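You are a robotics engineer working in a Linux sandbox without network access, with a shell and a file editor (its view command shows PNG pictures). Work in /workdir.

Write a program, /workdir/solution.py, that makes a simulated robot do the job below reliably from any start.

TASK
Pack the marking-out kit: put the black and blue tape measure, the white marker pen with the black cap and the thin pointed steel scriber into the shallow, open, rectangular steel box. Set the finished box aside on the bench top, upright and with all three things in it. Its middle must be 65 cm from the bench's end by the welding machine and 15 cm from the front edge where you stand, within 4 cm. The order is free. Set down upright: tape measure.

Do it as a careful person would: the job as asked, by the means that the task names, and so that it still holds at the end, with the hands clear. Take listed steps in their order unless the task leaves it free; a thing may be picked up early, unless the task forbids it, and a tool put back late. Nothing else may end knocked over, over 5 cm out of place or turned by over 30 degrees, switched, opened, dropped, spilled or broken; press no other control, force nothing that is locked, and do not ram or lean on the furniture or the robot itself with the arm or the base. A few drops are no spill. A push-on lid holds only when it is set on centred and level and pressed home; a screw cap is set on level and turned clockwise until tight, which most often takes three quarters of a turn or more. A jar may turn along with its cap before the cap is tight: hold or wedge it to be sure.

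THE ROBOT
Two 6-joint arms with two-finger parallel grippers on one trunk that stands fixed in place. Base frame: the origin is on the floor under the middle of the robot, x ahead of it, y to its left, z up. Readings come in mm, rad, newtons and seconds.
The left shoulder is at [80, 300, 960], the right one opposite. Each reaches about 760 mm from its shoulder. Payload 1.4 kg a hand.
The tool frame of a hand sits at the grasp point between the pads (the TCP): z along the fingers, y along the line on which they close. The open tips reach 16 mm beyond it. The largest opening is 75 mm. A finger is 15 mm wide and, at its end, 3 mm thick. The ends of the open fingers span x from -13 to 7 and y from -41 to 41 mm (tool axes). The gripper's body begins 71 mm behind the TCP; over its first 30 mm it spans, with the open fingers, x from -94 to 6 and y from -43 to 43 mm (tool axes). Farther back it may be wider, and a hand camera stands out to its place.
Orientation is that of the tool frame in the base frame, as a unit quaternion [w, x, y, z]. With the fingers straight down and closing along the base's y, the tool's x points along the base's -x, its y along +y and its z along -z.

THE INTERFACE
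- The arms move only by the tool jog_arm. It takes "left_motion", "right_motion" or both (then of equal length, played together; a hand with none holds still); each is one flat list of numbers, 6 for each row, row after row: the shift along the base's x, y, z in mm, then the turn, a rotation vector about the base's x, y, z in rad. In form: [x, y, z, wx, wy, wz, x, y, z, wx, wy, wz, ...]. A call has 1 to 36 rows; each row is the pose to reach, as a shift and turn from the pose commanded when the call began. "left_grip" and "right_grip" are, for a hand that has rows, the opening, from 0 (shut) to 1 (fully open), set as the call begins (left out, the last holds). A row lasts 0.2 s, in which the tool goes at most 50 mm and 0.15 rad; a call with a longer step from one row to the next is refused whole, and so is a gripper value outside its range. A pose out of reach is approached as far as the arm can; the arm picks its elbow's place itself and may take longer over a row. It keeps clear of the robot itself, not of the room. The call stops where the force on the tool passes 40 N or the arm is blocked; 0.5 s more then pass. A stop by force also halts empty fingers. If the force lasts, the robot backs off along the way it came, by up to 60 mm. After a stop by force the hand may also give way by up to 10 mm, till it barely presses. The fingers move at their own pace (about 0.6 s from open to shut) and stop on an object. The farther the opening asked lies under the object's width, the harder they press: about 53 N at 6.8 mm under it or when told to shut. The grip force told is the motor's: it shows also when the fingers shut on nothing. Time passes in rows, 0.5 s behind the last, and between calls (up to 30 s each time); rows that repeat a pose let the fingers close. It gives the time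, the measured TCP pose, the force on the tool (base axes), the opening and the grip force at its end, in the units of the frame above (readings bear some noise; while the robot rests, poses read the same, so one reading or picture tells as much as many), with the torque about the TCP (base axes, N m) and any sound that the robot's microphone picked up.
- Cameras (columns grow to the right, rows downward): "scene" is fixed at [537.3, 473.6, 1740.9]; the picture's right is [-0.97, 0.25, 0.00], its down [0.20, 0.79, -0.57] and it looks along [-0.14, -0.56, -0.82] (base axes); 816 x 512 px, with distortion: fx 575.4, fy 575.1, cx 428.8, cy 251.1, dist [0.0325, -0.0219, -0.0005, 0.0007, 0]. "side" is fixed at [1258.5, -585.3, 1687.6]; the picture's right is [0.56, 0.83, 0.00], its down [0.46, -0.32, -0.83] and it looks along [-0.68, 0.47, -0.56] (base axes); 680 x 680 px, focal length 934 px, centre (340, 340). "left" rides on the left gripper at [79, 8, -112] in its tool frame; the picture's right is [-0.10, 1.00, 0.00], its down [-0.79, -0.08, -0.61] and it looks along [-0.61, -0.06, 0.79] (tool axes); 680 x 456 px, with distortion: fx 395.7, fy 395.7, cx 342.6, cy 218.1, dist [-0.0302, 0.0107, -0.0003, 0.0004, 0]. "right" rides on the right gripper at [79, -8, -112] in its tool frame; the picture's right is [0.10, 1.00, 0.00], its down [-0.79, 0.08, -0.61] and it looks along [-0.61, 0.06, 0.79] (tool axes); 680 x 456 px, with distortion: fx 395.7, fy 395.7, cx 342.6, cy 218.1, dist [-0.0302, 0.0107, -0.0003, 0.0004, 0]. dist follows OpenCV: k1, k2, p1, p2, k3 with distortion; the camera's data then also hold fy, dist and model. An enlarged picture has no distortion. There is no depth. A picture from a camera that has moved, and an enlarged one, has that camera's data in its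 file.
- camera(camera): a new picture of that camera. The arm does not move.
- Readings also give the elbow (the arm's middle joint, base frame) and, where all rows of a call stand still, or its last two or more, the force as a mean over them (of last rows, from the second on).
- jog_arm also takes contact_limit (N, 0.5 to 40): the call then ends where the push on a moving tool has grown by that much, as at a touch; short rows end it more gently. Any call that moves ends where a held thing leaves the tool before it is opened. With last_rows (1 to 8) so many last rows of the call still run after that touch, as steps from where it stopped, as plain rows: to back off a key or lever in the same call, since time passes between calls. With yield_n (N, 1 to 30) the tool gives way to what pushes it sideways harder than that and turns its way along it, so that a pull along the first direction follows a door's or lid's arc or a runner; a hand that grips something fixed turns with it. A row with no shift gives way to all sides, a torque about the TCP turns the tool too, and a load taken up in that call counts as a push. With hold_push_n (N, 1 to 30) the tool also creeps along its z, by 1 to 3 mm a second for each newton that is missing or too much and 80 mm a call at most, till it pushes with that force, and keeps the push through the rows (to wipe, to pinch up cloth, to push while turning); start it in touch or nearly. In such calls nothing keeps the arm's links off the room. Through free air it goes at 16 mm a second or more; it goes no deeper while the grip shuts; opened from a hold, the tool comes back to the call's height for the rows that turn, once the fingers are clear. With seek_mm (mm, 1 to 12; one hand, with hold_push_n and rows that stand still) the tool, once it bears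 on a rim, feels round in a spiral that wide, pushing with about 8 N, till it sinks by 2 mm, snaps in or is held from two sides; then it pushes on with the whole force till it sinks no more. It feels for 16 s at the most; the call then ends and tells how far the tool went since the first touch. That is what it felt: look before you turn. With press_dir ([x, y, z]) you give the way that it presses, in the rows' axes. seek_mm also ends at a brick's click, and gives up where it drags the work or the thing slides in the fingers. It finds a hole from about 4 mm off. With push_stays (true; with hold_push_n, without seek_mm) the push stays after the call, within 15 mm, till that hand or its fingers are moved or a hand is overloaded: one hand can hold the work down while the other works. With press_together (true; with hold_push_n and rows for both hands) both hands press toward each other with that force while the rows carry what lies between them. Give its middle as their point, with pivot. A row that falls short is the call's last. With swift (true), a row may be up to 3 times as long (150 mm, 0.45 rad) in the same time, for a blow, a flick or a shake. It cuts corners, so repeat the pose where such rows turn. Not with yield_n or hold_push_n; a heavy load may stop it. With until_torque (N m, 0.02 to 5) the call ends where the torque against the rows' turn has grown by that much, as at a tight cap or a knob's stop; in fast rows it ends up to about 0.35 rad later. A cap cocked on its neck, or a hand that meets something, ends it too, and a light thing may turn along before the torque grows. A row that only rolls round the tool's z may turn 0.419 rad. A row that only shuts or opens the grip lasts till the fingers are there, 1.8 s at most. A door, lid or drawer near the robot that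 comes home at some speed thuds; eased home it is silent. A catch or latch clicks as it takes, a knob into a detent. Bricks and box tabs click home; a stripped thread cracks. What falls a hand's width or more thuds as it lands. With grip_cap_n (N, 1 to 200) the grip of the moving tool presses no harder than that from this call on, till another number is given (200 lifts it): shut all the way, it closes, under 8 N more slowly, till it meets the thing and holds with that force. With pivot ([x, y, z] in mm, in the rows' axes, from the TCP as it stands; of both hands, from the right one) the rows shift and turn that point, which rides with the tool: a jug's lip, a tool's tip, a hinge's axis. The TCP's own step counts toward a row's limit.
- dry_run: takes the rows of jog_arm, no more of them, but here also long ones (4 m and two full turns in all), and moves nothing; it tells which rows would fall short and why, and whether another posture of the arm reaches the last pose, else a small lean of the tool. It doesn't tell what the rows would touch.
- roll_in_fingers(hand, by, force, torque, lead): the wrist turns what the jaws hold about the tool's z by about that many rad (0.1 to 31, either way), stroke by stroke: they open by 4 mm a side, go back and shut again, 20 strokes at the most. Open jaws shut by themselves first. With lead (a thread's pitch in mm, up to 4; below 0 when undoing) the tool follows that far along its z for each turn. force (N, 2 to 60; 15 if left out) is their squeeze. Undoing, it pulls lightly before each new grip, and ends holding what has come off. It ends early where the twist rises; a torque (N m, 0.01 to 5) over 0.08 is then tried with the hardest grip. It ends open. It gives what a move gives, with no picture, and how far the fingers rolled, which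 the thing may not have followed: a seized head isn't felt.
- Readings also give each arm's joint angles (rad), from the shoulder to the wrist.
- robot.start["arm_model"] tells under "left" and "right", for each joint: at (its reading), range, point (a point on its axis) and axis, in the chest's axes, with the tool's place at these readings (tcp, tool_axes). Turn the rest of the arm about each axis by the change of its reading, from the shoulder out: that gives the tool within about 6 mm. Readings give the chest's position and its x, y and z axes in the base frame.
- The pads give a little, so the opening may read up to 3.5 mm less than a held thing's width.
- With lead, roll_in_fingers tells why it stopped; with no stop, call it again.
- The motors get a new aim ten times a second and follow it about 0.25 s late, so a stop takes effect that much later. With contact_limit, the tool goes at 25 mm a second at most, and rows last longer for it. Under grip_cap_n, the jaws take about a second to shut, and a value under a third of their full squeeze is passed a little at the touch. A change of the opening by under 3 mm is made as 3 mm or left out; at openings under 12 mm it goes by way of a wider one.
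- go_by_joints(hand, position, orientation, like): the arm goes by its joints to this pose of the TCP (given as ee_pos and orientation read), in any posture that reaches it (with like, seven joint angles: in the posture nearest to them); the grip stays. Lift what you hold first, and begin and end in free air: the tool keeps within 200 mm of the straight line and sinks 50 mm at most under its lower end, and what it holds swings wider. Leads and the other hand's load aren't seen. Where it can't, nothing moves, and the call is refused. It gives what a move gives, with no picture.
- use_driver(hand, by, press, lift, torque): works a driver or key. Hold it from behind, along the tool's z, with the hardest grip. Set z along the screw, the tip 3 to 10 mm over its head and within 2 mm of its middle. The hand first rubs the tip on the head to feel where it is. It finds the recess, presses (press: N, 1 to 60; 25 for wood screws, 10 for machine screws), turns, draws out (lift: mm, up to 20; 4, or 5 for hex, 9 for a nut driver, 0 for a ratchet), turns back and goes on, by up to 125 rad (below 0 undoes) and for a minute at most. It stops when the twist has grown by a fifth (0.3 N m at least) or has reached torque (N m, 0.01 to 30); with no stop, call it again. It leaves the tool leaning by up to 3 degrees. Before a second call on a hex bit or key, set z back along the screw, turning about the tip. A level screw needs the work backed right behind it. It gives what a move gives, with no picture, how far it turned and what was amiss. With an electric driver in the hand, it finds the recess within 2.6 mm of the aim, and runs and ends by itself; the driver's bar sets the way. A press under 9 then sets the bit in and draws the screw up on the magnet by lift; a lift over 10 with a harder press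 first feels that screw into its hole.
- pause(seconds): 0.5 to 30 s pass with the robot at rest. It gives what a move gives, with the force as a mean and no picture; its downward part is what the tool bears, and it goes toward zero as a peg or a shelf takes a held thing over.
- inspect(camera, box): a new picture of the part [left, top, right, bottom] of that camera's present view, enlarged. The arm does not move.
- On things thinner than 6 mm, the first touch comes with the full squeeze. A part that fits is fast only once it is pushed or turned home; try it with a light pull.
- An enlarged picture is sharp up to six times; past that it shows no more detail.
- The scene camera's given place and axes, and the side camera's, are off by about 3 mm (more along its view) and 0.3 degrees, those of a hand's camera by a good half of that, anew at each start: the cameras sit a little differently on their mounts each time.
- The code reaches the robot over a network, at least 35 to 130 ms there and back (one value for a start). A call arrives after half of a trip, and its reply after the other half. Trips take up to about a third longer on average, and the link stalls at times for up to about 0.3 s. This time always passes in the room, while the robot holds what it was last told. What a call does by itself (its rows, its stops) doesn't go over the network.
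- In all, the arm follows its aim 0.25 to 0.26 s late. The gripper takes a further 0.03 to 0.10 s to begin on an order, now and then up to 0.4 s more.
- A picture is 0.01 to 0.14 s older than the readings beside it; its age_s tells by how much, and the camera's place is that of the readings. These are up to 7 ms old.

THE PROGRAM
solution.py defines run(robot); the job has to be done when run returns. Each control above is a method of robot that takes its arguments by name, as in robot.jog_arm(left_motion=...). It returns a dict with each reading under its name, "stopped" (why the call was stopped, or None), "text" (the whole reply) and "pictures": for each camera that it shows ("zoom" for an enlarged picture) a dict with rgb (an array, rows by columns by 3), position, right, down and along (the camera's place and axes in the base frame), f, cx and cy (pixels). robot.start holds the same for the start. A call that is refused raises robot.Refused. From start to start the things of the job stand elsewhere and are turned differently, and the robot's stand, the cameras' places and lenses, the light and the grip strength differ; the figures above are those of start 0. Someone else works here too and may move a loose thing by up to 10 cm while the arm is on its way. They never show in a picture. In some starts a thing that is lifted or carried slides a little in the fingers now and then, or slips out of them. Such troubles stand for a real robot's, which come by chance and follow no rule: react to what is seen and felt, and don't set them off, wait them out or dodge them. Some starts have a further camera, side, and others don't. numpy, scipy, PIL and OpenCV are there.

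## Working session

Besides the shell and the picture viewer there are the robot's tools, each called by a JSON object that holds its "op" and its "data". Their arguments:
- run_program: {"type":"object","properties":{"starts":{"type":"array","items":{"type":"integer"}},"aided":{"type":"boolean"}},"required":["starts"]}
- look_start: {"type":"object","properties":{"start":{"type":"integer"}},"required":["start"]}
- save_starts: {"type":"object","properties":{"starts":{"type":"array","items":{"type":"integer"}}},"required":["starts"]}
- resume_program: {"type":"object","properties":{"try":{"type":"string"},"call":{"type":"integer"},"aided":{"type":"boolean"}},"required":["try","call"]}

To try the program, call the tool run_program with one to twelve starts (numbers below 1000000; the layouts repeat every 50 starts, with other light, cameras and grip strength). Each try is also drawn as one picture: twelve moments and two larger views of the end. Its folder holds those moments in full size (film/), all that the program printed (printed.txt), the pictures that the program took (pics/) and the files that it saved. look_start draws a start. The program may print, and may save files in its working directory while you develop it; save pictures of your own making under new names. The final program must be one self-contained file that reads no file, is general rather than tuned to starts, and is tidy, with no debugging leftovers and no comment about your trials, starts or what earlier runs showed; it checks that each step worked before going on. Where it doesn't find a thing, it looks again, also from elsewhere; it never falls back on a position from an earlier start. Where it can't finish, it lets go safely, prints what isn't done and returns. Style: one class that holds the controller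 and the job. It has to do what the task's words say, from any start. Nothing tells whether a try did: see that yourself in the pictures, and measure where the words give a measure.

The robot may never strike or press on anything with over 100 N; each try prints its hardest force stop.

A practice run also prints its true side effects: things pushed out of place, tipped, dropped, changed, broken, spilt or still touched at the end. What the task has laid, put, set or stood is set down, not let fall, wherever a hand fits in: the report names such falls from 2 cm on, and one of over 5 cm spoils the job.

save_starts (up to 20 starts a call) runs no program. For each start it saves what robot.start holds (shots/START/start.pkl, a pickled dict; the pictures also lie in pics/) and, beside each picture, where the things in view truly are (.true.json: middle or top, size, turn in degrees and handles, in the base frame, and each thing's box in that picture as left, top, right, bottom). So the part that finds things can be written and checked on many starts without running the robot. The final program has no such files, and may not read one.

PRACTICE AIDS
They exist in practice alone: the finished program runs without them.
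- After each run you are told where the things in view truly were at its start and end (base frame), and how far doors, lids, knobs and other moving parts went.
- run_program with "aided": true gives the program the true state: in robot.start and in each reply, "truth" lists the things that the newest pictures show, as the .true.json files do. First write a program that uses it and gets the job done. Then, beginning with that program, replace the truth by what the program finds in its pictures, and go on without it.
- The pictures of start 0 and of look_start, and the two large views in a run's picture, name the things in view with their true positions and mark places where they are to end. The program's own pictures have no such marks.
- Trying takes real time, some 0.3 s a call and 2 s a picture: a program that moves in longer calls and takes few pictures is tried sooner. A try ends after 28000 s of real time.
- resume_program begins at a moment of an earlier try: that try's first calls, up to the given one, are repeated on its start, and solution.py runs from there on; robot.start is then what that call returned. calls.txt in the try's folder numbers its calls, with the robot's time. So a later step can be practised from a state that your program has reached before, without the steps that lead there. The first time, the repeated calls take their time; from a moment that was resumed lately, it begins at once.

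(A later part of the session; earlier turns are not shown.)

```bash
cd /workdir; cat src/5_control.py
```

```text
# ---------------------------------------------------------------- the controller and the job

HOVER = 55.0
NO_LOAD = np.zeros((0, 4))


class KitPacker:
    """The controller of the two arms and their cameras, and the job done with them."""

    def __init__(self, robot):
        self.robot = robot
        self.readings = dict(robot.start)
        self.scene = view_of(robot.start["pictures"]["scene"])
        self.offsets = {hand: np.zeros(6) for hand in SIDE}
        self.doubt = {hand: np.eye(6) * 0.035 ** 2 for hand in SIDE}
        self.parked = {hand: self.parking(hand) for hand in SIDE}
        self.loads = {hand: NO_LOAD for hand in SIDE}
        self.front = self.goal = self.chart = None
        self.places = {}
        self.unconfirmed = {}
        self.handled = False
        self.done = dict.fromkeys((*ORDER, "box"), False)

    # ------------------------------------------------------------ moving

    def read_pose(self, hand):
        w, x, y, z = self.readings[hand + "_orientation"]
        return np.array(self.readings[hand + "_ee_pos"], float), Rotation.from_quat([x, y, z, w]).as_matrix()

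    def joints(self, hand):
        """The arm's true joint angles, as far as the bench's grain has shown the readings to be off."""
        return joints_for(hand, *self.read_pose(hand)) + self.offsets[hand]

    def pose(self, hand):
        return pose_for(hand, self.joints(hand))

    def opening(self, hand):
        return self.readings[hand + "_opening"]

    def jog(self, hand, rows, opening=None, **options):
        """Plays the rows. Returns whether they ran to their end."""
        if opening is not None:
            options[hand + "_grip"] = float(np.clip(opening / WIDEST, 0, 1))
        reply = self.robot.jog_arm(**{hand + "_motion": np.ravel(rows).tolist()}, **options)
        self.readings.update(reply)
        return not reply["stopped"]

    def follow(self, hand, route, speed=40.0, **options):
        """Moves through these joint angles at no more than speed mm a row, easing in and out."""
        corners = np.vstack([self.joints(hand), route]) - self.offsets[hand]
        path = np.vstack([np.linspace(a, b, 60) for a, b in zip(corners, corners[1:])])
        points, frames = pose_for(hand, path)
        swings = Rotation.from_matrix(frames[1:] @ frames[:-1].transpose(0, 2, 1)).magnitude()
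        effort = np.r_[0, np.cumsum(np.maximum(length(np.diff(points, axis=0)) / speed, swings / min(0.13, speed / 200)) + 1e-9)]
        count = int(effort[-1]) + 4
        pace = np.minimum(1, np.minimum(np.arange(count) + 1, np.arange(count, 0, -1)) / 3)
        marks = np.r_[0, np.cumsum(pace)] / pace.sum() * effort[-1]
        points, frames = pose_for(hand, np.stack([np.interp(marks, effort, angles) for angles in path.T], -1))
        for first in range(0, count, 36):
            rows = slice(first + 1, first + 37)
            turns = Rotation.from_matrix(frames[rows] @ frames[first].T).as_rotvec()
            if not self.jog(hand, np.c_[points[rows] - points[first], turns], **options):
                return False
        return True

    def settle(self, hand, route, speed=15.0, **options):
        """Follows the route, then makes up for what the soft joints fell short of its end. Returns whether it got there."""
        miss = np.inf
        for _ in range(4):
            if not self.follow(hand, route, speed, **options):
                return False
            route, before, miss = route[-1:], miss, length(self.pose(hand)[0] - pose_for(hand, route[-1])[0])
            if miss > max(7.0, 0.8 * before):
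                return False
            if miss < 2 and np.abs(self.joints(hand) - route[0]).max() < 0.02:
                break
        return True

    def touch_down(self, hand):
        """Sinks gently till the hand bears on something. Returns the height of the hand then."""
        self.jog(hand, np.zeros((18, 6)), hold_push_n=4, press_dir=[0, 0, -1])
        return self.pose(hand)[0][2]

    def grip(self, hand, opening):
        return self.jog(hand, np.zeros((5, 6)), opening)

    def lift(self, hand, height):
        return self.follow(hand, [hoisted(hand, self.joints(hand), height)], 14.0)

    def travel(self, hand, goal, speed=40.0, opening=None):
        """Moves to a posture, with the hand and its load passing over all that lies on the bench."""
        start, blocks = self.joints(hand), self.obstacles()
        lows = np.vstack([(0, 0, 16, 0), self.loads[hand]])
        for height in (0, 15, 30, 50, 80, 120, 170):
            route = [hoisted(hand, start, height), hoisted(hand, goal, height), goal]
            points, frames = pose_for(hand, np.linspace(*route[:2], 25))
            middles = points[:, None] + lows[:, :3] @ frames.transpose(0, 2, 1)
            room = np.minimum(hand_gaps(hand, points, frames, opening or self.opening(hand), blocks), gaps(middles, lows[:, 3], blocks))
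            if room.min() > 12 and (middles[..., 2] - lows[:, 3]).min() > BENCH + 35:
                break
        return self.follow(hand, route, speed, opening=opening)

    def parking(self, hand):
        """A folded posture in which the arm hides little of the bench from the scene camera."""
        spots = pixels(self.scene, combos(np.arange(340, 760, 20), np.arange(-480, 481, 20), [BENCH]))
        postures = [np.array([SIDE[hand] * yaw, -0.3, 1.7, 1.35, 0, 0]) for yaw in (0.6, 0.3, 0.9, 1.2, 0.0)]
        hidden = [np.nansum(look_up(behind_balls(self.scene, arm_balls(hand, posture, WIDEST), 10).hidden.astype(np.float32), spots))
                  for posture in postures]
        return postures[int(np.argmin(hidden))]

    def park(self, *hands):
        for hand in hands or SIDE:
            if np.abs(self.joints(hand) - self.parked[hand]).max() > 0.25:
                self.travel(hand, self.parked[hand])

    def obstacles(self, *but):
        """The blocks that a hand must keep clear of."""
        blocks = [(self.front + FREE_DEPTH + 300, 0, 0, 300, 1000, BENCH + 45)]
        for name, place in self.places.items():
            if name not in but:
                blocks += walls_of(place) if name == "box" else [block_of(name, place)]
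        return blocks

    # ------------------------------------------------------------ looking

    def without_arms(self, view):
        for hand in SIDE:
            balls = [arm_balls(hand, self.joints(hand), self.opening(hand)), in_base(self.loads[hand], *self.pose(hand))]
            view = behind_balls(view, np.vstack(balls), 10)
        return view

    def scene_view(self, near=None, radius=0.0):
        """A new picture of the scene camera, enlarged round a place if one is given and in view."""
        if near is not None:
            cube = combos((-radius, radius), (-radius, radius), (BENCH, BENCH + 50)) + [near[0], near[1], 0]
            spots, limit = pixels(self.scene, cube), self.scene.light.shape[::-1]
            low, high = np.clip(spots.min(0), 0, limit), np.clip(spots.max(0), 0, limit)
            if (high - low).min() > 40:
                reply = self.robot.inspect(camera="scene", box=[int(v) for v in (*low, *high)])
                return self.without_arms(view_of(reply["pictures"]["zoom"]))
        return self.without_arms(view_of(self.robot.camera(camera="scene")["pictures"]["scene"]))

    def hand_view(self, hand):
        """A new picture of a hand's camera, put in its true place by the grain of the bench."""
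        view = view_of(self.robot.camera(camera=hand)["pictures"][hand])
        point, frame = self.read_pose(hand)
        read = joints_for(hand, point, frame)
        mount, axes = (view.eye - point) @ frame, view.axes @ frame
        balls = np.vstack([hand_balls(hand, self.opening(hand))[:-4], self.loads[hand]])
        view = behind_balls(view, in_base(balls, point, frame), 2.5)

        def shifted(offsets):
            point, frame = pose_for(hand, read + offsets)
            return altered(view, eye=point + frame @ mount, axes=axes @ frame.T)

        arm = arm_balls(OTHER[hand], self.joints(OTHER[hand]), self.opening(OTHER[hand]))
        view.hidden = behind_balls(shifted(self.offsets[hand]), arm, 15).hidden
        self.calibrate(hand, shifted)
        return shifted(self.offsets[hand])

    def calibrate(self, hand, shifted):
        """Updates the arm's joint offsets so that its picture of the bench agrees with the chart."""
        before, doubt = self.offsets[hand], self.doubt[hand] + np.eye(6) * 0.006 ** 2
        firmness, offsets = np.linalg.cholesky(np.linalg.inv(doubt)).T, before
        cover = [block_of(name, place) for name, place in self.places.items()]
        for reach in (56 if np.trace(doubt) > 0.005 else 24, 14, 8):
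            view = shifted(offsets)
            seen, known = grain_matches(behind_blocks(view, cover, 6), self.chart, self.front, reach)
            if len(seen) < 12:
                return False
            rays, good = (seen - view.eye) @ view.axes.T, agreeing(view.eye, seen, known)

            def misses(offsets):
                view = shifted(offsets)
                ways = rays @ view.axes
                return (view.eye + ways * (BENCH - view.eye[2]) / ways[:, 2:] - known)[:, :2]

            for limit in (5.0, 3.0):
                if good.sum() < 10:
                    return False
                weight = 1 / np.sqrt(max(1.5, good.sum() / 12))
                fit = least_squares(lambda x: np.r_[weight * misses(x)[good].ravel(), firmness @ (x - before)], offsets, x_scale=0.01)
                offsets, good = fit.x, length(misses(fit.x)) < limit
        if good.mean() < 0.5:
            return False
        self.offsets[hand], self.doubt[hand] = offsets, np.linalg.inv(fit.jac.T @ fit.jac)
        return True

    def look_at(self, hand, target, turned=0.0):
        """The hand's view of the target from steeply above, clear of its fingers, with the wrist rolled about so far."""
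        options = combos(np.radians(np.arange(-180, 180, 10)), np.radians(np.arange(-30, 51, 5)),
                         np.radians(np.arange(-40, 41, 10)), (260, 310, 360, 430, 520, 640, 800))
        frames = aimed(*options[:, :3].T)
        rays = frames @ unit(np.array([-0.36, 0.0, 0.93]))
        points = np.r_[target[:2], BENCH] - options[:, 3:] * rays - frames @ np.array([79.0, 0.0, -112.0])
        joints = joints_for(hand, points, frames)
        good = ((joints > JOINT_LOW + 0.1) & (joints < JOINT_HIGH - 0.1)).all(1) & (points[:, 2] > BENCH + 115)
        good &= (points[:, 0] > 230) & (np.abs(points[:, 1]) < 580) & (points[:, 1] * SIDE[hand] > -120)
        cost = 3 * rays[:, 2] + np.abs(options[:, 3] - 330) / 300 + 0.25 * (np.abs(joints[:, 4]) + np.abs(joints[:, 5] - turned))
        self.park(OTHER[hand])
        if good.any():
            self.travel(hand, joints[good][cost[good].argmin()], opening=WIDEST)
        return self.hand_view(hand)

    def without_others(self, view, name):
        """The view without what would be mistaken for the thing or hides it."""
        blocks = self.obstacles(*forms_of(name), "scriber", "marker" if name != "scriber" else name)[1:]
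        if name in ("marker", "scriber"):
            blocks.append((self.front - 400, 0, 0, 400, 1200, BENCH))
        return behind_blocks(view, blocks, 2)

    def candidates(self, name, view, middle, radius):
        """The places at which a thing fits best, as (score, form, place), the best first."""
        view, depths = self.without_others(view, name), (self.front, self.front + FREE_DEPTH)
        found = [(score, form, place) for form in forms_of(name) for score, place in search(view, form, middle, radius, depths)]
        return sorted(found, key=lambda candidate: -candidate[0])

    def form_of(self, name):
        return next((form for form in forms_of(name) if form in self.places), name)

    def as_noted(self, name, place):
        if name not in self.places:
            return False
        along, across = within(self.places[name], place)
        return abs(along) < 20 and abs(across) < 9 and abs(wrap(place[2] - self.places[name][2], np.pi)) * SIZE[name][0] < 20

    def note(self, name, place):
        """Notes where a thing is. The box takes its contents along."""
        if name == "box" and name in self.places:
            before = self.places[name]
            place = np.r_[place[:2], before[2] + wrap(place[2] - before[2], np.pi)]
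            for thing in self.contents():
                inside = np.r_[within(before, self.places[thing]), self.places[thing][2] - before[2]]
                self.places[thing] = placed(place[None], inside[None])[0, 0] + place[2] * UP
        self.places.pop(self.form_of(name), None)
        self.places[name] = place

    def spot(self, name, view, middle, radius):
        """Whether the view shows the thing, in one clear form, within the radius of the middle. If so, its place is noted."""
        found = self.candidates(name, view, middle, radius)
        for score, form, place in found:
            rival = max([other[0] for other in found if other[1] != form], default=0)
            if score > max(SURE[form] - 0.1 * self.as_noted(form, place), rival + 0.05):
                self.note(form, place)
                return True
        return False

    def searches(self, name):
        """Views in which to look for a thing, with the middle and the radius of each search, the most promising first."""
        near = self.places.get(self.form_of(name))
        if near is not None:
            nearer = nearer_hand(near)
            if self.in_box(self.form_of(name)):
                yield self.look_at(nearer, near), near, 70
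            self.park()
            yield self.scene_view(near, 110 + SIZE[name][0] / 2), near, 130
            yield self.look_at(nearer, near, 1.2), near, 160
            yield self.look_at(nearer, near, -1.2), near, 160
        self.park()
        for _, _, place in self.candidates(name, self.scene_view(), (self.front + 150, 0), 620)[:3]:
            yield self.scene_view(place, 40 + SIZE[name][0] / 2), place, 40
        for depth, turned in ((130, 0.0), (200, -1.2)):
            for y in (0, 160, 320, 480, -160, -320, -480):
                target = (self.front + depth, y)
                yield self.look_at("left" if y > turned else "right", target, turned), target, 170

    def find(self, name):
        return any(self.spot(name, *where) for where in self.searches(name))

    def still_there(self, hand, name):
        """How far a thing lies from its noted place, seen from the waiting hand or else from above; None if it isn't seen there.
        A place that the arm hides is trusted once the thing has been found there anew."""
        place = self.places[name]
        for look in (lambda: self.hand_view(hand), lambda: self.scene_view(place, 30 + SIZE[name][0] / 2)):
            score, seen = refined(fitter(self.without_others(look(), name), name, STEPS[name][3] / 2, place), name, place)
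            if score > SURE[name] - 0.1 and self.as_noted(name, seen):
                return seen - place
        doubted = self.unconfirmed.pop(name, None)
        if doubted is not None and length(doubted[:2] - place[:2]) < 8:
            return np.zeros(3)
        self.unconfirmed[name] = place
        return None

    def in_box(self, name):
        if name == "box" or name not in self.places or "box" not in self.places:
            return False
        x, y = within(self.places["box"], outlines(name, self.places[name][None]))
        return bool(np.abs(x).max() < SIZE["box"][0] / 2 + 6 and np.abs(y).max() < SIZE["box"][1] / 2 + 6)

    def contents(self):
        return [name for name in self.places if self.in_box(name)]

    def loose(self):
        return [name for name in self.places if name != "box" and not self.in_box(name)]

    def survey(self):
        """Raises the hands, charts the bench top and measures its edges. Returns whether both were found."""
        for hand in SIDE:
            point, frame = self.pose(hand)
            self.follow(hand, [*(joints_for(hand, point + rise * UP, frame) for rise in (40, 80, 120) if point[2] + rise < BENCH + 110),
                               self.parked[hand]], 25.0)
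        view = self.scene_view()
        score, box = search(view, "box", (560, 0), 520, (280, 840))[0]
        if score > SURE["box"]:
            self.places["box"], view = box, behind_blocks(view, [block_of("box", box)], 10)
        edge = last_edge(view, BENCH_GRID[:, 300:800], 200, 280, 150)
        if edge is None:
            return False
        self.front = edge[0]
        marks, seen = grain(view, BENCH_GRID, self.front)
        for y in (-660, 440, -330, 50):
            closer, trusted = grain(self.scene_view((self.front + 170, y), 210), BENCH_GRID, self.front)
            marks, seen = np.where(trusted > 0, closer, marks), np.maximum(seen, trusted)
        self.chart = marks, seen

        for hand, y in (("left", 330), ("left", 130), ("right", -150), ("right", -380)):
            self.look_at(hand, (self.front + 150, y))
        first, ends = int((self.front + 10 - BENCH_GRID[0, 0, 0]) / CELL), []
        for y, turned in ((-700, 0.0), (-780, 0.0), (-740, -1.5), (-620, 1.5), (-900, 0.0)):
            view = self.look_at("right", (self.front + 70, y), turned)
            edge = last_edge(view, BENCH_GRID[first:first + 100, :420].transpose(1, 0, 2), 280, 200, 50)
            ends += [] if edge is None else [edge[1]]
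            if len(ends) > 1 and np.abs(np.subtract(ends[:-1], ends[-1])).min() < 12:
                break
        if ends:
            self.goal = np.array([self.front + FROM_FRONT, np.median(ends) + FROM_END])
        return bool(ends)

    # ------------------------------------------------------------ choosing

    def spots_for(self, name, floor, near):
        """Places for a thing on the bench or in the box; there, with the cost of the room left for later things."""
        box, blocks = self.places["box"], self.obstacles(*forms_of(name))
        spots = box_spots(name, box, blocks, self.front)
        if floor == BENCH:
            packer = min(SIDE, key=lambda hand: np.min(spots[:, 3] + ease(name, spots, hand), initial=99))
            hand = nearer_hand(near) if name == "fallen tape" else packer
            return bench_spots(name, near, hand, [*blocks, block_of("box", box)], self.front)
        for later in ORDER[ORDER.index(name) + 1:]:
            if len(spots) and not self.in_box(later):
                later_spots = box_spots(later, box, self.obstacles(name, later), self.front)
                spots[:, 3] += crowding(name, spots, later, later_spots, nearer_hand(self.places.get(later, box)))
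        return spots

    def plan(self, name, picks, floor, near):
        """The cheapest way, with one of each hand's picks, to set a thing down in the box or on the bench, or None."""
        plans, spots = [], self.spots_for(name, floor, near)
        for hand, options in picks.items():
            if len(options) and len(spots):
                puts = put_options(hand, self.offsets[hand], name, options, spots, floor, self.obstacles(*forms_of(name)))
                plans += [SimpleNamespace(name=name, hand=hand, pick=options[int(put.pick)], put=put, floor=floor,
                                          again={hand: options[[int(put.pick)]]}) for put in puts[:1]]
        return min(plans, key=lambda plan: plan.put.cost, default=None)

    def choose(self, name):
        """The next move for a thing: into the box, or else onto the bench, stood up or where it is easier to take."""
        place, floor = self.places[name], BOX_FLOOR if self.in_box(name) else BENCH
        picks = {hand: pick_options(hand, self.offsets[hand], name, place, floor, self.obstacles(name), self.front) for hand in SIDE}
        if name == "fallen tape":
            best = self.plan("tape", {hand: righting(options) for hand, options in picks.items()}, BENCH, place)
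        else:
            best = self.plan(name, picks, BOX_FLOOR, place)
        return best or self.plan(name, picks, BENCH, place)

    # ------------------------------------------------------------ handling

    def reach_for(self, hand, name, joints, opening):
        """Brings the open hand to just over a grasp, if the thing is still there. Returns the grasp as last seen, or None."""
        self.handled = True
        point, frame = pose_for(hand, joints)
        for back in (70, 35, 0):
            waiting = hoisted(hand, joints_for(hand, point - back * frame[:, 2] * [1, 1, 0], frame), HOVER + (name == "tape") * 15)
            way = np.linspace(waiting, hoisted(hand, joints, 14.0), 6)
            others = self.obstacles(*["fallen tape"] * (name == "fallen tape"))
            if np.isfinite(strain(way)).all() and hand_gaps(hand, *pose_for(hand, way), opening, others).min() > 4:
                break
        self.park(OTHER[hand])
        change = self.still_there(hand, name) if self.travel(hand, waiting, opening=WIDEST) else None
        if change is None:
            return None
        lever = point - np.r_[self.places[name][:2], 0]
        across = unit(frame[:, 1] * [1, 1, 0])
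        joints = joints_for(hand, point + across * ((change * [1, 1, 0] + change[2] * np.cross(UP, lever)) @ across), frame)
        if self.grip(hand, opening) and self.settle(hand, [waiting]) and self.settle(hand, [hoisted(hand, joints, 14.0)]):
            return joints
        self.lift(hand, HOVER)
        return None

    def holds(self, hand, width):
        return max(width - 8, 0.5) < self.opening(hand) < width + 5

    def withdraw(self, hand, opening):
        """Opens the hand and lifts it clear."""
        self.grip(hand, opening)
        self.loads[hand] = NO_LOAD
        self.lift(hand, HOVER + 10)

    def take(self, hand, name, pick):
        """Closes the hand on a thing. Returns whether it holds it."""
        joints = self.reach_for(hand, name, pick.joints, pick.opening)
        if joints is None:
            return False
        point, frame = pose_for(hand, joints)
        reached = self.settle(hand, [joints]) if name.endswith("tape") else self.touch_down(hand) < point[2] + 11
        if reached and pick.run_up:
            reached = self.settle(hand, [joints_for(hand, point + pick.run_up * level(self.places[name][2]), frame)], 5.0)
        if reached and self.grip(hand, 0.0) and self.holds(hand, pick.width):
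            return True
        self.withdraw(hand, pick.opening)
        return False

    def set_down(self, plan):
        """Takes the load to its place and lowers it. Returns whether it is borne there at the right height."""
        hand, joints = plan.hand, plan.put.joints
        above = hoisted(hand, joints, HOVER)
        if not (self.travel(hand, above, 25.0) and self.holds(hand, plan.pick.width)):
            return False
        if plan.floor == BOX_FLOOR and self.still_there(hand, "box") is None:
            return False
        if self.settle(hand, [above]):
            self.settle(hand, [hoisted(hand, joints, 14.0)], contact_limit=12)
        if not self.holds(hand, plan.pick.width):
            return False
        if self.touch_down(hand) < pose_for(hand, joints)[0][2] + 18:
            return True
        self.lift(hand, HOVER - 20)
        return False

    def carry(self, name, plan):
        """Takes a thing and sets it down: as planned, or by a new plan if the box has moved or something is in the way."""
        hand, width = plan.hand, plan.pick.width
        if not self.take(hand, name, plan.pick):
            return
        origin, box = self.places.pop(name), self.places["box"]
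        self.loads[hand] = load_balls(plan.name, plan.put.place, plan.floor, *pose_for(hand, plan.put.joints))
        self.lift(hand, HOVER)
        waiting = self.joints(hand)
        for again_in_box in (True, True, False, False):
            if not self.holds(hand, width):
                break
            if self.set_down(plan):
                self.places[plan.name] = plan.put.place
                return self.withdraw(hand, width + PLAY)
            if self.holds(hand, width) and self.travel(hand, waiting, 25.0):
                seen = self.spot("box", self.scene_view(box, 230), box, 130) or self.spot("box", self.hand_view(hand), box, 130)
                boxed = seen and again_in_box and plan.name in ORDER and self.plan(plan.name, plan.again, BOX_FLOOR, origin)
                plan = boxed or self.plan(plan.name, plan.again, BENCH, origin) or plan
        self.places[plan.name] = np.r_[self.pose(hand)[0][:2], origin[2]]
        self.let_go(hand)

    def let_go(self, hand):
        """Opens the hand where it is, once whatever it holds is borne."""
        opening = self.opening(hand)
        if opening > 0.5:
            for _ in range(3):
                if self.pose(hand)[0][2] - self.touch_down(hand) < 30:
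                    break
        self.withdraw(hand, max(opening + PLAY, 20.0))

    def shift_box(self, target):
        """Pinches a wall of the box and takes it toward the target, just off the bench top. Returns whether there was a way to try."""
        inside, outside = ([block_of(name, self.places[name]) for name in names] for names in (self.contents(), self.loose()))
        plans = [(option, hand) for hand in SIDE
                 for option in shift_options(hand, self.offsets[hand], self.places["box"], target, inside, outside, self.front)[:1]]
        if not plans:
            return False
        plan, hand = min(plans, key=lambda plan: plan[0].cost)
        joints = self.reach_for(hand, "box", plan.joints, plan.opening)
        if joints is not None:
            if self.settle(hand, [joints]) and self.grip(hand, 0.0) and self.opening(hand) < WALL + 5:
                if self.follow(hand, hoisted(hand, np.vstack([joints, plan.route]), 6.0), 8.0):
                    self.settle(hand, plan.route[-1:], 6.0)
                    self.note("box", plan.place)
            self.withdraw(hand, plan.opening)
        return True

    def make_room(self, name):
        """Shifts the box away from a thing that lies close beside it. Returns whether there was a way to try."""
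        box, block = self.places["box"], block_of(name, self.places[name])
        close = name in self.loose() and gaps(outlines("box", box[None]), 0.0, [block])[0] < 50
        return close and self.shift_box(away_from(block, box, self.front))

    # ------------------------------------------------------------ the job

    def pack(self, name):
        """Gets a thing into the box. Returns whether it was seen there, the tape upright."""
        relays = 0
        for _ in range(9):
            if not (self.find("box") and self.find(name)):
                return False
            if self.in_box(name):
                return True
            for other in set(self.loose()) - set(forms_of(name)):
                self.find(other)
            form = self.form_of(name)
            plan = self.choose(form)
            relays += plan is not None and plan.floor == BENCH and form == name
            if plan is not None and relays < 3:
                self.carry(form, plan)
            elif not self.make_room(form):
                return False
        return False

    def set_aside(self):
        """Gets the box to its goal. Returns whether it was seen there."""
        for tries_left in range(5, -1, -1):
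            if not self.find("box"):
                return False
            off = length(self.places["box"][:2] - self.goal)
            if off < 0.35 * TOLERANCE or not (tries_left and self.shift_box(self.goal)):
                return off < TOLERANCE

    def work(self):
        """Goes over the job until a round finds nothing left that it can do."""
        if not (self.survey() and self.find("box")):
            return
        for name in reversed(ORDER):
            self.find(name)
        for _ in range(4):
            self.handled = False
            for name in ORDER:
                self.done[name] = self.pack(name)
            self.done["box"] = self.set_aside()
            if not self.handled:
                break

    def run(self):
        """Does the job, leaves the hands empty and clear, and tells what isn't done."""
        for step in (self.work, self.clear_away):
            try:
                step()
            except self.robot.Refused as refusal:
                print("A move was refused:", refusal)
        wording = {"box": "the box isn't at its place", "tape": "the tape measure isn't upright in the box"}
        undone = [wording.get(name, f"the {name} isn't in the box") for name, done in self.done.items() if not done]
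        print("Not done: " + "; ".join(undone) + "." if undone else "The kit is packed and set aside.")

    def clear_away(self):
        for hand in SIDE:
            if len(self.loads[hand]):
                self.let_go(hand)
        if self.front is not None:
            self.park()


def run(robot):
    KitPacker(robot).run()
```

```bash
cd /workdir; cat src/2_vision.py src/3_bench.py; cat src/dev_log.py; cat dev.sh build.sh lg.sh ed.py
```

```text
# ---------------------------------------------------------------- views

def view_of(picture):
    """A picture without distortion, with what it takes to look up base-frame points in it."""
    lens = np.array([[picture["f"], 0, picture["cx"] - 0.5],
                     [0, picture.get("fy", picture["f"]), picture["cy"] - 0.5], [0, 0, 1]])
    rgb = np.ascontiguousarray(picture["rgb"]).astype(np.float32)
    if picture.get("dist") is not None:
        maps = cv2.initUndistortRectifyMap(lens, np.asarray(picture["dist"], float), None, lens, rgb.shape[1::-1], cv2.CV_32FC1)
        rgb = cv2.remap(rgb, *maps, cv2.INTER_LINEAR, borderMode=cv2.BORDER_REPLICATE)
    colour = np.log(rgb + 8)
    return SimpleNamespace(
        eye=np.array(picture["position"], float), axes=np.array([picture[k] for k in ("right", "down", "along")], float),
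        lens=lens, colour=colour, light=np.log(rgb.mean(2) + 8), blue=colour[..., 2] - colour[..., :2].mean(2),
        hidden=np.pad(np.zeros(np.subtract(rgb.shape[:2], 12), np.uint8), 6, constant_values=1))


def altered(view, **fields):
    return SimpleNamespace(**{**vars(view), **fields})


def pixels(view, points):
    """Where points show in the picture; those behind the camera fall far outside it."""
    seen = (np.asarray(points) - view.eye).astype(np.float32) @ (view.lens @ view.axes).T.astype(np.float32)
    return np.where(seen[..., 2:] > 5, seen[..., :2] / np.maximum(seen[..., 2:], 5), np.float32(-9999))


def behind_balls(view, balls, margin):
    """The view with what these balls cover marked as hidden."""
    hidden = view.hidden.copy()
    depth = (balls[:, :3] - view.eye) @ view.axes[2]
    for spot, radius, away in zip(pixels(view, balls[:, :3]), balls[:, 3] + margin, depth):
        if away > radius + 10 and np.abs(spot).max() < 5000:
            cv2.circle(hidden, (int(spot[0]), int(spot[1])), int(view.lens[0, 0] * radius / away) + 1, 1, -1)
    return altered(view, hidden=hidden)


def behind_blocks(view, blocks, margin):
    """The view with what these blocks (x, y, yaw, half length, half width, top) cover marked as hidden."""
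    hidden = view.hidden.copy()
    for block in blocks:
        long, wide = block[3] + margin, block[4] + margin
        outline = combos(np.linspace(-long, long, 13), np.linspace(-wide, wide, 5), (BENCH, block[5] + margin / 2))
        spots = pixels(view, placed(np.array([block[:3]]), outline)[0])
        spots = spots[np.abs(spots).max(1) < 5000]
        if len(spots) > 2:
            cv2.fillConvexPoly(hidden, cv2.convexHull(spots.astype(np.int32)), 1)
    return altered(view, hidden=hidden)


def layer(view, image, blur, near):
    """An image of the view, blurred by so many mm at the given point, NaN where it is hidden."""
    sigma = max(0.5, blur * view.lens[0, 0] / length(near - view.eye))
    image = cv2.GaussianBlur(image, (0, 0), sigma)
    image[view.hidden > 0] = np.nan
    return image


def look_up(image, spots):
    """The image's values at pixel positions of any shape, NaN outside it."""
    flat = spots.reshape(-1, 2).astype(np.float32)
    rows = np.pad(flat, ((0, -len(flat) % 2048), (0, 0))).reshape(-1, 2048, 2)
    values = cv2.remap(image, rows, None, cv2.INTER_LINEAR, borderValue=(np.nan,) * 4)
    return values.reshape((-1,) + image.shape[2:])[:len(flat)].reshape(spots.shape[:-1] + image.shape[2:])


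def mean_seen(values, axis=-1, least=1):
    """The mean of the values that aren't hidden; with fewer than least, the rest count as zero."""
    seen = np.isfinite(values)
    return np.where(seen, values, 0).sum(axis) / np.maximum(seen.sum(axis), least)


def leaning(evidence, scale):
    """Evidence for or against, brought to between -1 and 1."""
    return evidence / (np.abs(evidence) + scale)


def likeness(values, pattern):
    """Correlation of each row with the pattern, lowered where its contrast is weak or it is mostly hidden."""
    pattern = np.where(np.isfinite(values), pattern.astype(np.float32), np.nan)
    values, pattern = values - mean_seen(values)[:, None], pattern - mean_seen(pattern)[:, None]
    both, spread = mean_seen(values * pattern), mean_seen(pattern ** 2) + 1e-6
    share = np.minimum(1, np.isfinite(values).mean(1) / 0.6)
    return both / np.sqrt(spread * mean_seen(values ** 2) + 1e-9) * np.clip(both / spread / 0.5, 0, 1) * share


# ---------------------------------------------------------------- how well a thing fits at a place

def rod_spots(view, middles, axes, radius, stations, offsets):
    """Pixels on and beside rods: (rods, stations along the axis, offsets across it, 2)."""
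    across = unit(np.cross(axes, middles - view.eye))
    facing = np.cross(axes, across)
    ring = offsets[:, None] * across[:, None] + np.sqrt(np.maximum(radius ** 2 - offsets ** 2, 0))[:, None] * facing[:, None]
    spine = middles[:, None] + stations[:, None] * axes[:, None]
    return pixels(view, spine.astype(np.float32)[:, :, None] + ring.astype(np.float32)[:, None])


def marker_fit(view, light, middles, axes):
    """A black plug, a white barrel and a black cap, with the same ground all round."""
    stations = np.array([-75.0, -64, -54, -42, -26, -10, 4, 15, 25, 35, 48, 62, 75])
    offsets = np.array([-14.0, -11, -7, -3, 3, 7, 11, 14])
    shade = np.where((stations < -59) | (stations > 20), -1.2, 0.5) * (np.abs(stations) < 68)
    pattern = shade[:, None] * (np.abs(offsets) < 9)
    values = look_up(light, rod_spots(view, middles, axes, 9.0, stations, offsets))
    body, sides = values[..., 3:5].mean(2), values[..., [0, -1]]
    barrel = mean_seen(body[:, 2:8] - sides[:, 2:8].max(2), least=2)
    cap = mean_seen(sides[:, 8:12].min(2) - body[:, 8:12], least=2)
    apart = np.minimum(np.clip(barrel / 0.1, -1, 1), np.clip(cap / 0.4, -1, 1))
    return 0.8 * likeness(values.reshape(len(values), -1), pattern.ravel()) + 0.2 * apart


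def scriber_fit(view, light, middles, axes):
    """The same narrow profile, light or dark, all along the handle and not beyond, and a bright point at its end."""
    stations = np.array([-92.0, -81, 83, 94, -71, -60, -47, -34, -20, -6, 8, 22, 36])
    values = look_up(light, rod_spots(view, middles, axes, 4.5, stations, np.arange(-3, 4) * 3.3))
    ridges = np.clip(values[..., 1:-1] - (values[..., :-2] + values[..., 2:]) / 2, -0.3, 0.3) * np.float32([0.5, 1, 1, 1, 0.5])
    strength = (ridges[:, 4:] * unit(mean_seen(ridges[:, 4:], 1) + 1e-6)[:, None]).sum(-1)
    usual = mean_seen(strength, least=6)
    uneven = mean_seen(np.abs(strength - usual[:, None]))
    beyond = np.maximum(mean_seen(length(ridges[:, :2])), mean_seen(length(ridges[:, 2:4])))
    lopsided = np.abs(mean_seen(values[:, 4:, 0] - values[:, 4:, -1]))
    handle = usual - uneven - 0.7 * beyond - 0.25 * np.maximum(lopsided - 0.2, 0)

    ends = np.array([-70.0, -62, -54, 27, 35, 45, 54, 62, 70])
    values = look_up(light, rod_spots(view, middles, axes, 1.0, ends, np.array([-15.0, -7, -4.5, -1.3, 1.3, 4.5, 7, 15])))
    bright = np.maximum(values[:, 5:, 3], values[:, 5:, 4]) - np.maximum(values[:, 5:, 2], values[:, 5:, 5])
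    shadow = (values[..., 0] + values[..., 7]) / 2 - values[..., 1:7].min(2)
    taper = mean_seen(shadow[:, :5]) - mean_seen(shadow[:, 5:])
    taper *= np.isfinite(shadow[:, 5:]).any(1)
    point = mean_seen(np.clip(bright, -0.3, 0.3), least=2)
    return 0.6 * leaning(handle, 0.07) + 0.2 * leaning(point, 0.05) + 0.2 * leaning(taper, 0.08)


def box_fit(view, light, places):
    """Edges along the four sides of the rim and of the floor."""
    long, wide = SIZE["box"][0] / 2 - 1, SIZE["box"][1] / 2 - 1
    steps = np.linspace(-1, 1, 6)
    sides = [[(t * (long - 14), s * (wide + d)) for t in steps for d in (-3, 0, 3)] for s in (1, -1)]
    sides += [[(s * (long + d), t * (wide - 14)) for t in steps for d in (-3, 0, 3)] for s in (1, -1)]
    flat = np.reshape(sides, (-1, 2))
    probes = np.vstack([np.c_[flat, np.full(len(flat), z)] for z in (BENCH + SIZE["box"][2], BENCH + 1.5)])
    values = look_up(light, pixels(view, placed(places, probes))).reshape(-1, 2, 4, 6, 3)
    inner, outer = (mean_seen(np.clip(values[..., 1] - values[..., k], -0.3, 0.3)) for k in (0, 2))
    rim = np.abs(inner[:, 0]) + np.abs(outer[:, 0]) + 0.5 * np.minimum(inner[:, 0], outer[:, 0]).clip(0)
    fits = 0.9 * leaning(rim, 0.15) + 0.3 * leaning(np.abs(inner[:, 1] - outer[:, 1]), 0.15)
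    seen = np.minimum(1, np.isfinite(values[:, 0]).all(-1).sum(-1) / 2.5)
    cornered = np.minimum(seen[:, :2].max(1), seen[:, 2:].max(1))
    return cornered * (0.6 * (seen * fits).sum(1) / np.maximum(seen.sum(1), 2.6) + 0.4 * (fits + 1 - seen).min(1).clip(0, 0.9))


def tape_fit(view, strange, blue, middles, frames):
    """A D-shaped case, dark or blue within its outline, with a blue disc on its side and a blue button on its rim."""
    def circle(degrees, radius, y):
        angles = np.radians(degrees)
        return np.c_[radius * np.cos(angles), np.full(len(angles), y), radius * np.sin(angles)]

    toward = np.einsum("nij,ni->nj", frames, unit(view.eye - middles))
    toward, side = np.where(np.arange(3) == 1, np.abs(toward), toward), np.where(np.arange(3) == 1, np.sign(toward), 1)

    def shown(points):
        return pixels(view, middles[:, None] + (points * side[:, None]) @ frames.transpose(0, 2, 1))

    corners = [circle(np.arange(0, 181, 20), 33.5, y) for y in (-15.5, 15.5)] + [circle(np.arange(0, 360, 30), 26, 18.5)]
    corners = shown(np.vstack([*corners, combos((-34.5, 34.5), (-15.5, 15.5), [-32.5])]))
    ways = np.linspace(0, 2 * np.pi, 24, endpoint=False)
    outline = np.take_along_axis(corners, (corners @ level(ways)[:, :2].T).argmax(1)[..., None], 1)
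    pieces = np.roll(outline, -1, 1) - outline
    along = outline[:, :, None] + np.array([0.17, 0.5, 0.83])[:, None] * pieces[:, :, None]
    step = (2.2 * view.lens[0, 0] / length(middles - view.eye))[:, None, None, None] * level(ways + np.pi / 24)[:, None, :2]
    jumps = np.clip((look_up(strange, along - step) - look_up(strange, along + step)) / 0.45, -1, 1)
    weights = length(pieces)[..., None] * np.isfinite(jumps)
    edges = np.nansum(jumps * weights, (1, 2)) / np.maximum(weights.sum((1, 2)), 1.8 * length(pieces).sum(1) + 1e-6)

    disc = mean_seen(look_up(blue, shown(circle([0, 25, 52, 128, 155, 180, 205, 232, 308, 335], 24.0, 18.0))), least=4)
    button = np.nan_to_num(look_up(blue, shown(circle([45, 135], 35.0, 0.0)))).max(1)
    rim = np.vstack([circle([-20, 5, 80, 100, 175, 200], 33.5, y) for y in (-9, 0, 9)])
    rim = np.where(toward @ (rim * [1, 0, 1]).T > 5, look_up(blue, shown(rim)), np.nan)
    face = look_up(blue, shown(np.vstack([circle(np.arange(0, 360, 30), 32.0, 17.5), combos((-30, 30), [16], [-29])])))
    stray = mean_seen(rim, least=4) + mean_seen(face) * np.minimum(1, 2 * toward[:, 1])
    return 0.55 * edges + 0.45 * (np.minimum(1, 1.15 * disc + 0.2 * button) - stray)


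def frames_of(name, yaws):
    """The own axes of a thing at these yaws. A fallen tape's yaw points from its round top to its flat foot."""
    return turn(np.multiply.outer(yaws, UP)) @ (np.array([(0, 0, -1.0), (-1, 0, 0), (0, 1, 0)]) if name == "fallen tape" else np.eye(3))


def fitter(view, name, blur, near):
    """The function that scores places of the named thing in this view."""
    near = np.r_[near[:2], BENCH]
    light = layer(view, view.light, blur, near)

    def middles(places):
        return np.c_[places[:, :2], np.full(len(places), (BENCH + BOX_FLOOR + SIZE[name][2]) / 2)]

    if name == "box":
        return lambda places: box_fit(view, light, places)
    if name in ("tape", "fallen tape"):
        blue = layer(view, view.blue, blur, near)
        blue = np.clip((blue - np.median(view.blue[::8, ::8]) - 0.2) / 0.2, 0, 1)
        strange = 0.8 * blue - light
        return lambda places: tape_fit(view, strange, blue, middles(places), frames_of(name, places[:, 2]))
    fit = marker_fit if name == "marker" else scriber_fit
    return lambda places: fit(view, light, middles(places), level(places[:, 2]))


# Search steps along and across a thing and in its yaw, the blur that goes with them, and the score that is sure.
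STEPS = {"box": (6.0, 6.0, 0.07, 1.6), "tape": (5.0, 5.0, 0.17, 1.2), "fallen tape": (5.0, 5.0, 0.3, 1.2),
         "marker": (10.0, 6.0, 0.12, 1.6), "scriber": (16.0, 3.5, 0.06, 1.0)}
SURE = {"box": 0.72, "tape": 0.7, "fallen tape": 0.7, "marker": 0.72, "scriber": 0.7}


def refined(fit, name, place):
    """The score and the place of the best fit close to a place."""
    for scale in (0.6, 0.4, 0.2, 0.1):
        nudges = combos(*[np.arange(-2, 3)] * 3) * STEPS[name][:3] * scale
        places = placed(place[None], nudges)[0] + [0, 0, place[2]]
        scores = fit(places)
        place = places[scores.argmax()]
    return float(scores.max()), place


def search(view, name, middle, radius, depths):
    """The best-fitting places on the bench within the radius of the middle, as (score, place), the best first."""
    along, across, swing, blur = STEPS[name]
    lattice = combos(np.arange(-radius // along, radius // along + 1) * along,
                     np.arange(-radius // across, radius // across + 1) * across, [0.0])
    lattice = lattice[length(lattice) <= radius]
    coarse, found = fitter(view, name, blur, middle), [np.array([[*middle[:2], 0, -9]])]
    for yaw in np.arange(0, np.pi if name in ("box", "tape") else 2 * np.pi, swing):
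        places = placed(np.array([[*middle[:2], yaw]]), lattice)[0] + [0, 0, yaw]
        places = places[(places[:, 0] > depths[0]) & (places[:, 0] < depths[1])]
        if len(places):
            found.append(np.c_[places, coarse(places)])
    found, fine, results = np.vstack(found), fitter(view, name, blur / 2, middle), []
    for _ in range(8):
        place = found[found[:, 3].argmax(), :3]
        found[(length(found[:, :2] - place[:2]) < 3 * along) & (np.abs(wrap(found[:, 2] - place[2])) < 3 * swing), 3] = -9
        results.append(refined(fine, name, place))
    return sorted(results, key=lambda result: -result[0])

# ---------------------------------------------------------------- the bench top

CELL = 2.0
BENCH_GRID = combos(np.arange(200, 900, CELL), np.arange(-1100, 700, CELL), [BENCH]).reshape(350, 900, 3)


def last_edge(view, patch, rows, plain, least):
    """The last of the first rows of a patch of the bench's plane that is a colour step with a plain stretch behind it."""
    colour = look_up(layer(view, view.colour, 0.8, patch.mean((0, 1))), pixels(view, patch))
    steps = np.ma.masked_invalid(cv2.filter2D(colour[3:] - colour[:-3], -1, np.full((1, 9), 1 / 9)))
    steps = np.ma.concatenate([steps.mean(2, keepdims=True), 2 * (steps - steps.mean(2, keepdims=True))], 2)
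    sizes = np.ma.median(np.ma.sqrt((steps ** 2).sum(2)), 1).filled(0) * (steps[..., 0].count(1) * CELL >= least)
    for k in range(rows, 5, -1):
        behind = sizes[k + 7:k + int(plain / CELL)]
        if sizes[k] == sizes[k - 5:k + 6].max() > max(0.045, 2 * behind.max()) and (behind > 0).mean() > 0.3:
            return patch[k + 1:k + 3].mean((0, 1))
    return None


def grain(view, grid, front):
    """The mottling of the bare bench top on the grid, and where it can be trusted."""
    light = look_up(layer(view, view.light, 0.8, grid.mean((0, 1))), pixels(view, grid))
    steep = (view.eye[2] - BENCH) / length(grid - view.eye) > 0.25
    seen = (np.isfinite(light) & steep & (grid[..., 0] > front + 8)).astype(np.float32)
    light = np.nan_to_num(light)

    def smooth(sigma):
        return cv2.GaussianBlur(light * seen, (0, 0), sigma) / (cv2.GaussianBlur(seen, (0, 0), sigma) + 1e-4)

    outlines = (np.abs(smooth(1) - smooth(3)) * seen > 0.07).astype(np.uint8)
    seen = seen * (1 - cv2.dilate(outlines, np.ones((7, 7), np.uint8)))
    return np.clip(smooth(1) - smooth(4), -0.04, 0.04) * seen, seen


def grain_matches(view, chart, front, reach):
    """Bench points as the view places them, and where the same patches lie on the chart."""
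    half, shift = 16, int(reach / CELL)
    i, j = ((view.eye[:2] - BENCH_GRID[0, 0, :2]) / CELL).astype(int)
    window = np.s_[max(i - 220, 0):max(i + 260, 64), max(j - 260, 0):max(j + 260, 64)]
    grid, known, charted = BENCH_GRID[window], np.pad(chart[0][window], shift), chart[1][window]
    marks, seen = grain(view, grid, front - reach)
    found = []
    for i in range(half, grid.shape[0] - half, 12):
        for j in range(half, grid.shape[1] - half, 12):
            patch = np.s_[i - half:i + half, j - half:j + half]
            if seen[patch].mean() < 0.55 or charted[patch].mean() < 0.3:
                continue
            around = known[i - half:i + half + 2 * shift, j - half:j + half + 2 * shift]
            fits = cv2.matchTemplate(around, marks[patch], cv2.TM_CCORR_NORMED)
            _, best, _, (x, y) = cv2.minMaxLoc(fits)
            if best > 0.35 and 0 < x < 2 * shift and 0 < y < 2 * shift:
                peak = [k - shift + (a - b) / (2 * (a + b - 2 * best) - 1e-9)
                        for k, a, b in ((y, fits[y - 1, x], fits[y + 1, x]), (x, fits[y, x - 1], fits[y, x + 1]))]
                found.append((grid[i, j], grid[i, j] + CELL * np.r_[peak, 0]))
    return np.reshape(found, (-1, 2, 3)).transpose(1, 0, 2)


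def agreeing(eye, seen, known):
    """The largest set of matches that one small turn of the camera explains."""
    rays, wanted = unit(seen - eye), unit(known - eye)
    best = np.zeros(len(rays), bool)
    for pair in np.random.default_rng(0).integers(len(rays), size=(200, 2)):
        if length(rays[pair[0]] - rays[pair[1]]) > 0.15:
            swing = Rotation.align_vectors(wanted[pair], rays[pair])[0]
            fits = length(swing.apply(rays) - wanted) < 0.018
            if swing.magnitude() < 0.2 and fits.sum() > best.sum():
                best = fits
    return best



# ---- development logging
import pickle, time, traceback
NAMES={'steel tray':'box','tape measure':'tape','marker pen':'marker','scriber':'scriber'}
def run(robot):
    LOG=open('log.txt','w'); keep=[]; T={}; depth=[0]; calls=[0]; W={}
    def say(*a): print('  '*depth[0],*a,file=LOG,flush=True)
    def truth(r):
        for t in r.get('truth') or []:
            if t['name'] in NAMES and 'centre' in t: T[NAMES[t['name']]]=np.r_[t['centre'][:2],np.radians(t['yaw']),t['centre'][2]]
            if 'strip' in t['name']: T['goal']=np.array([t['top'][0]+10,t['top'][1]-80])
    truth(robot.start)
    def f(x):
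        if isinstance(x,np.ndarray) and x.dtype.kind=='f' and x.size<7: return str(x.round(2 if abs(x).max()<7 else 1).tolist())
        if isinstance(x,(float,np.floating)): return '%.2f'%x
        if isinstance(x,(str,bool,np.bool_,int,type(None))): return str(x)
        if isinstance(x,tuple) and len(x)<4: return '('+','.join(map(f,x))+')'
        return '.'
    class Spy:
        start=robot.start; Refused=robot.Refused
        def __getattr__(s,k):
            g=getattr(robot,k)
            def h(**a):
                r=g(**a); calls[0]+=1; truth(r)
                if r.get('stopped'): say('STOP',calls[0],r['stopped'])
                if 'sound' in r.get('text','').lower(): say('SOUND',calls[0],[l for l in r['text'].split('\n') if 'sound' in l.lower()])
                return r
            return h
    j=KitPacker(Spy())
    def wrapm(n):
        g=getattr(j,n)
        def h(*a,**k):
            if n=='set_down': W['want']=pose_for(a[0].hand,a[0].put.joints)[0]
            if n in ('carry','pack','shift_box','reach_for','survey','still_there','find','set_aside','let_go'): say('>',n,*map(f,a),'call',calls[0]); depth[0]+=1; r=g(*a,**k); depth[0]-=1
            else: r=g(*a,**k)
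            ex=''
            if n in('hand_view','scene_view'):
                keep.append((n,{x:(cv2.imencode('.png',np.clip(np.exp(y)-7.5,0,255).astype(np.uint8))[1] if x=='colour' else cv2.imencode('.png',y)[1] if x=='hidden' else y) for x,y in vars(r).items() if x not in('light','blue')},{x:y.copy() for x,y in T.items()},{x:y.copy() for x,y in j.places.items()},j.front)); ex='view %d call %d'%(len(keep)-1,calls[0])
            if n=='calibrate': ex=np.degrees(j.offsets[a[0]]).round(1).tolist()
            if n=='candidates': ex=' '.join('%.2f%s'%(x[0],'f'*(x[1][0]=='f')) for x in r[:3])+(' rival %.2f'%max(x[0] for x in r if x[1]!=r[0][1]) if 'tape' in a[0] else '')+' '+f(r[0][2])+(' err '+f(np.r_[r[0][2][:2]-T[k0][:2],np.degrees(wrap(r[0][2][2]-T[k0][2],np.pi))].round())+' z%.0f'%T[k0][3] if (k0:=a[0].split()[-1]) in T else '')
            if n=='plan' and r: ex='cost %.1f %s pick %.1f tilt %d ahead %d open %d put %s'%(r.put.cost,r.hand,r.pick.cost,np.degrees(r.pick.tilt),r.pick.ahead,r.pick.opening,f(r.put.place))
            if n=='touch_down' and 'want' in W: r_=j.pose(a[0])[0]-W['want']; say('touch',f(r_),'F',f(np.array(j.readings[a[0]+'_ft_force']))); return r
            if n=='reach_for' and r is not None: W['want']=pose_for(a[0],r)[0]
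            if n=='settle': ex='miss '+f(j.pose(a[0])[0]-pose_for(a[0],a[1][-1])[0])
            if n in('touch_down','grip'): ex='F '+f(np.array(j.readings[a[0]+'_ft_force']))+' open %.1f call %d'%(j.opening(a[0]),calls[0])
            if n=='survey': ex='front %s goal %s true %s'%(f(j.front),f(j.goal),f(T.get('goal')))
            say(n,*[f(x) for x in a if f(x)!='.' and not(isinstance(x,np.ndarray) and x.size==6)],'->',f(r),ex)
            return r
        setattr(j,n,h)
    for n in 'carry pack shift_box reach_for survey still_there find hand_view scene_view calibrate candidates plan settle touch_down grip set_aside let_go set_down'.split():
        if hasattr(j,n): wrapm(n)
    global refined
    r0=refined
    def refined(fit,name,place):
        r=r0(fit,name,place)
        if traceback.extract_stack()[-2].name!='search': say('refined',name,'%.2f'%r[0],f((r[1]-place)*[1,1,57.3]))
        return r
    try: j.run(); say('END',j.done,'calls',calls[0])
    except Exception: say(traceback.format_exc()); print(traceback.format_exc()[-600:])
    pickle.dump(keep,open('views.pkl','wb'))
#!/bin/bash
cd /workdir; ./build.sh; cat sol.py src/dev_log.py > solution.py; python3 -c "import solution"
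#!/bin/bash
cd /workdir; cat src/[1-9]_*.py > sol.py
#!/bin/bash
# compact log: lg.sh folder from-pattern
grep -v -E '^\s*(> find|find .* True|> still|still_there|> reach|reach_for .*\[|settle .* True|calibrate .* True)' runs/$1/log.txt | sed -E 's/^ +//; s/-> \. //; s/scene_view.*view ([0-9]+) call ([0-9]+)/S\1@\2/; s/hand_view (l|r).*view ([0-9]+) call ([0-9]+)/H\1\2@\3/; s/candidates ([a-z ]+) [\[(][^])]*[])] /c \1 r/' | sed -n "/$2/,\$p" | tr '\n' '|' | sed -E 's/\|(> )/\n\1/g; s/\|(plan|STOP|SOUND|END)/\n\1/g' | cut -c1-${3:-900}; echo
def sub(path, old, new):
    path={'g':'src/1_geometry.py','v':'src/2_vision.py','b':'src/3_bench.py','p':'src/4_planning.py','c':'src/5_control.py','d':'src/dev_log.py'}.get(path,path)
    s=open(path).read()
    assert s.count(old)==1, (path, old, s.count(old))
    open(path,'w').write(s.replace(old,new))
```

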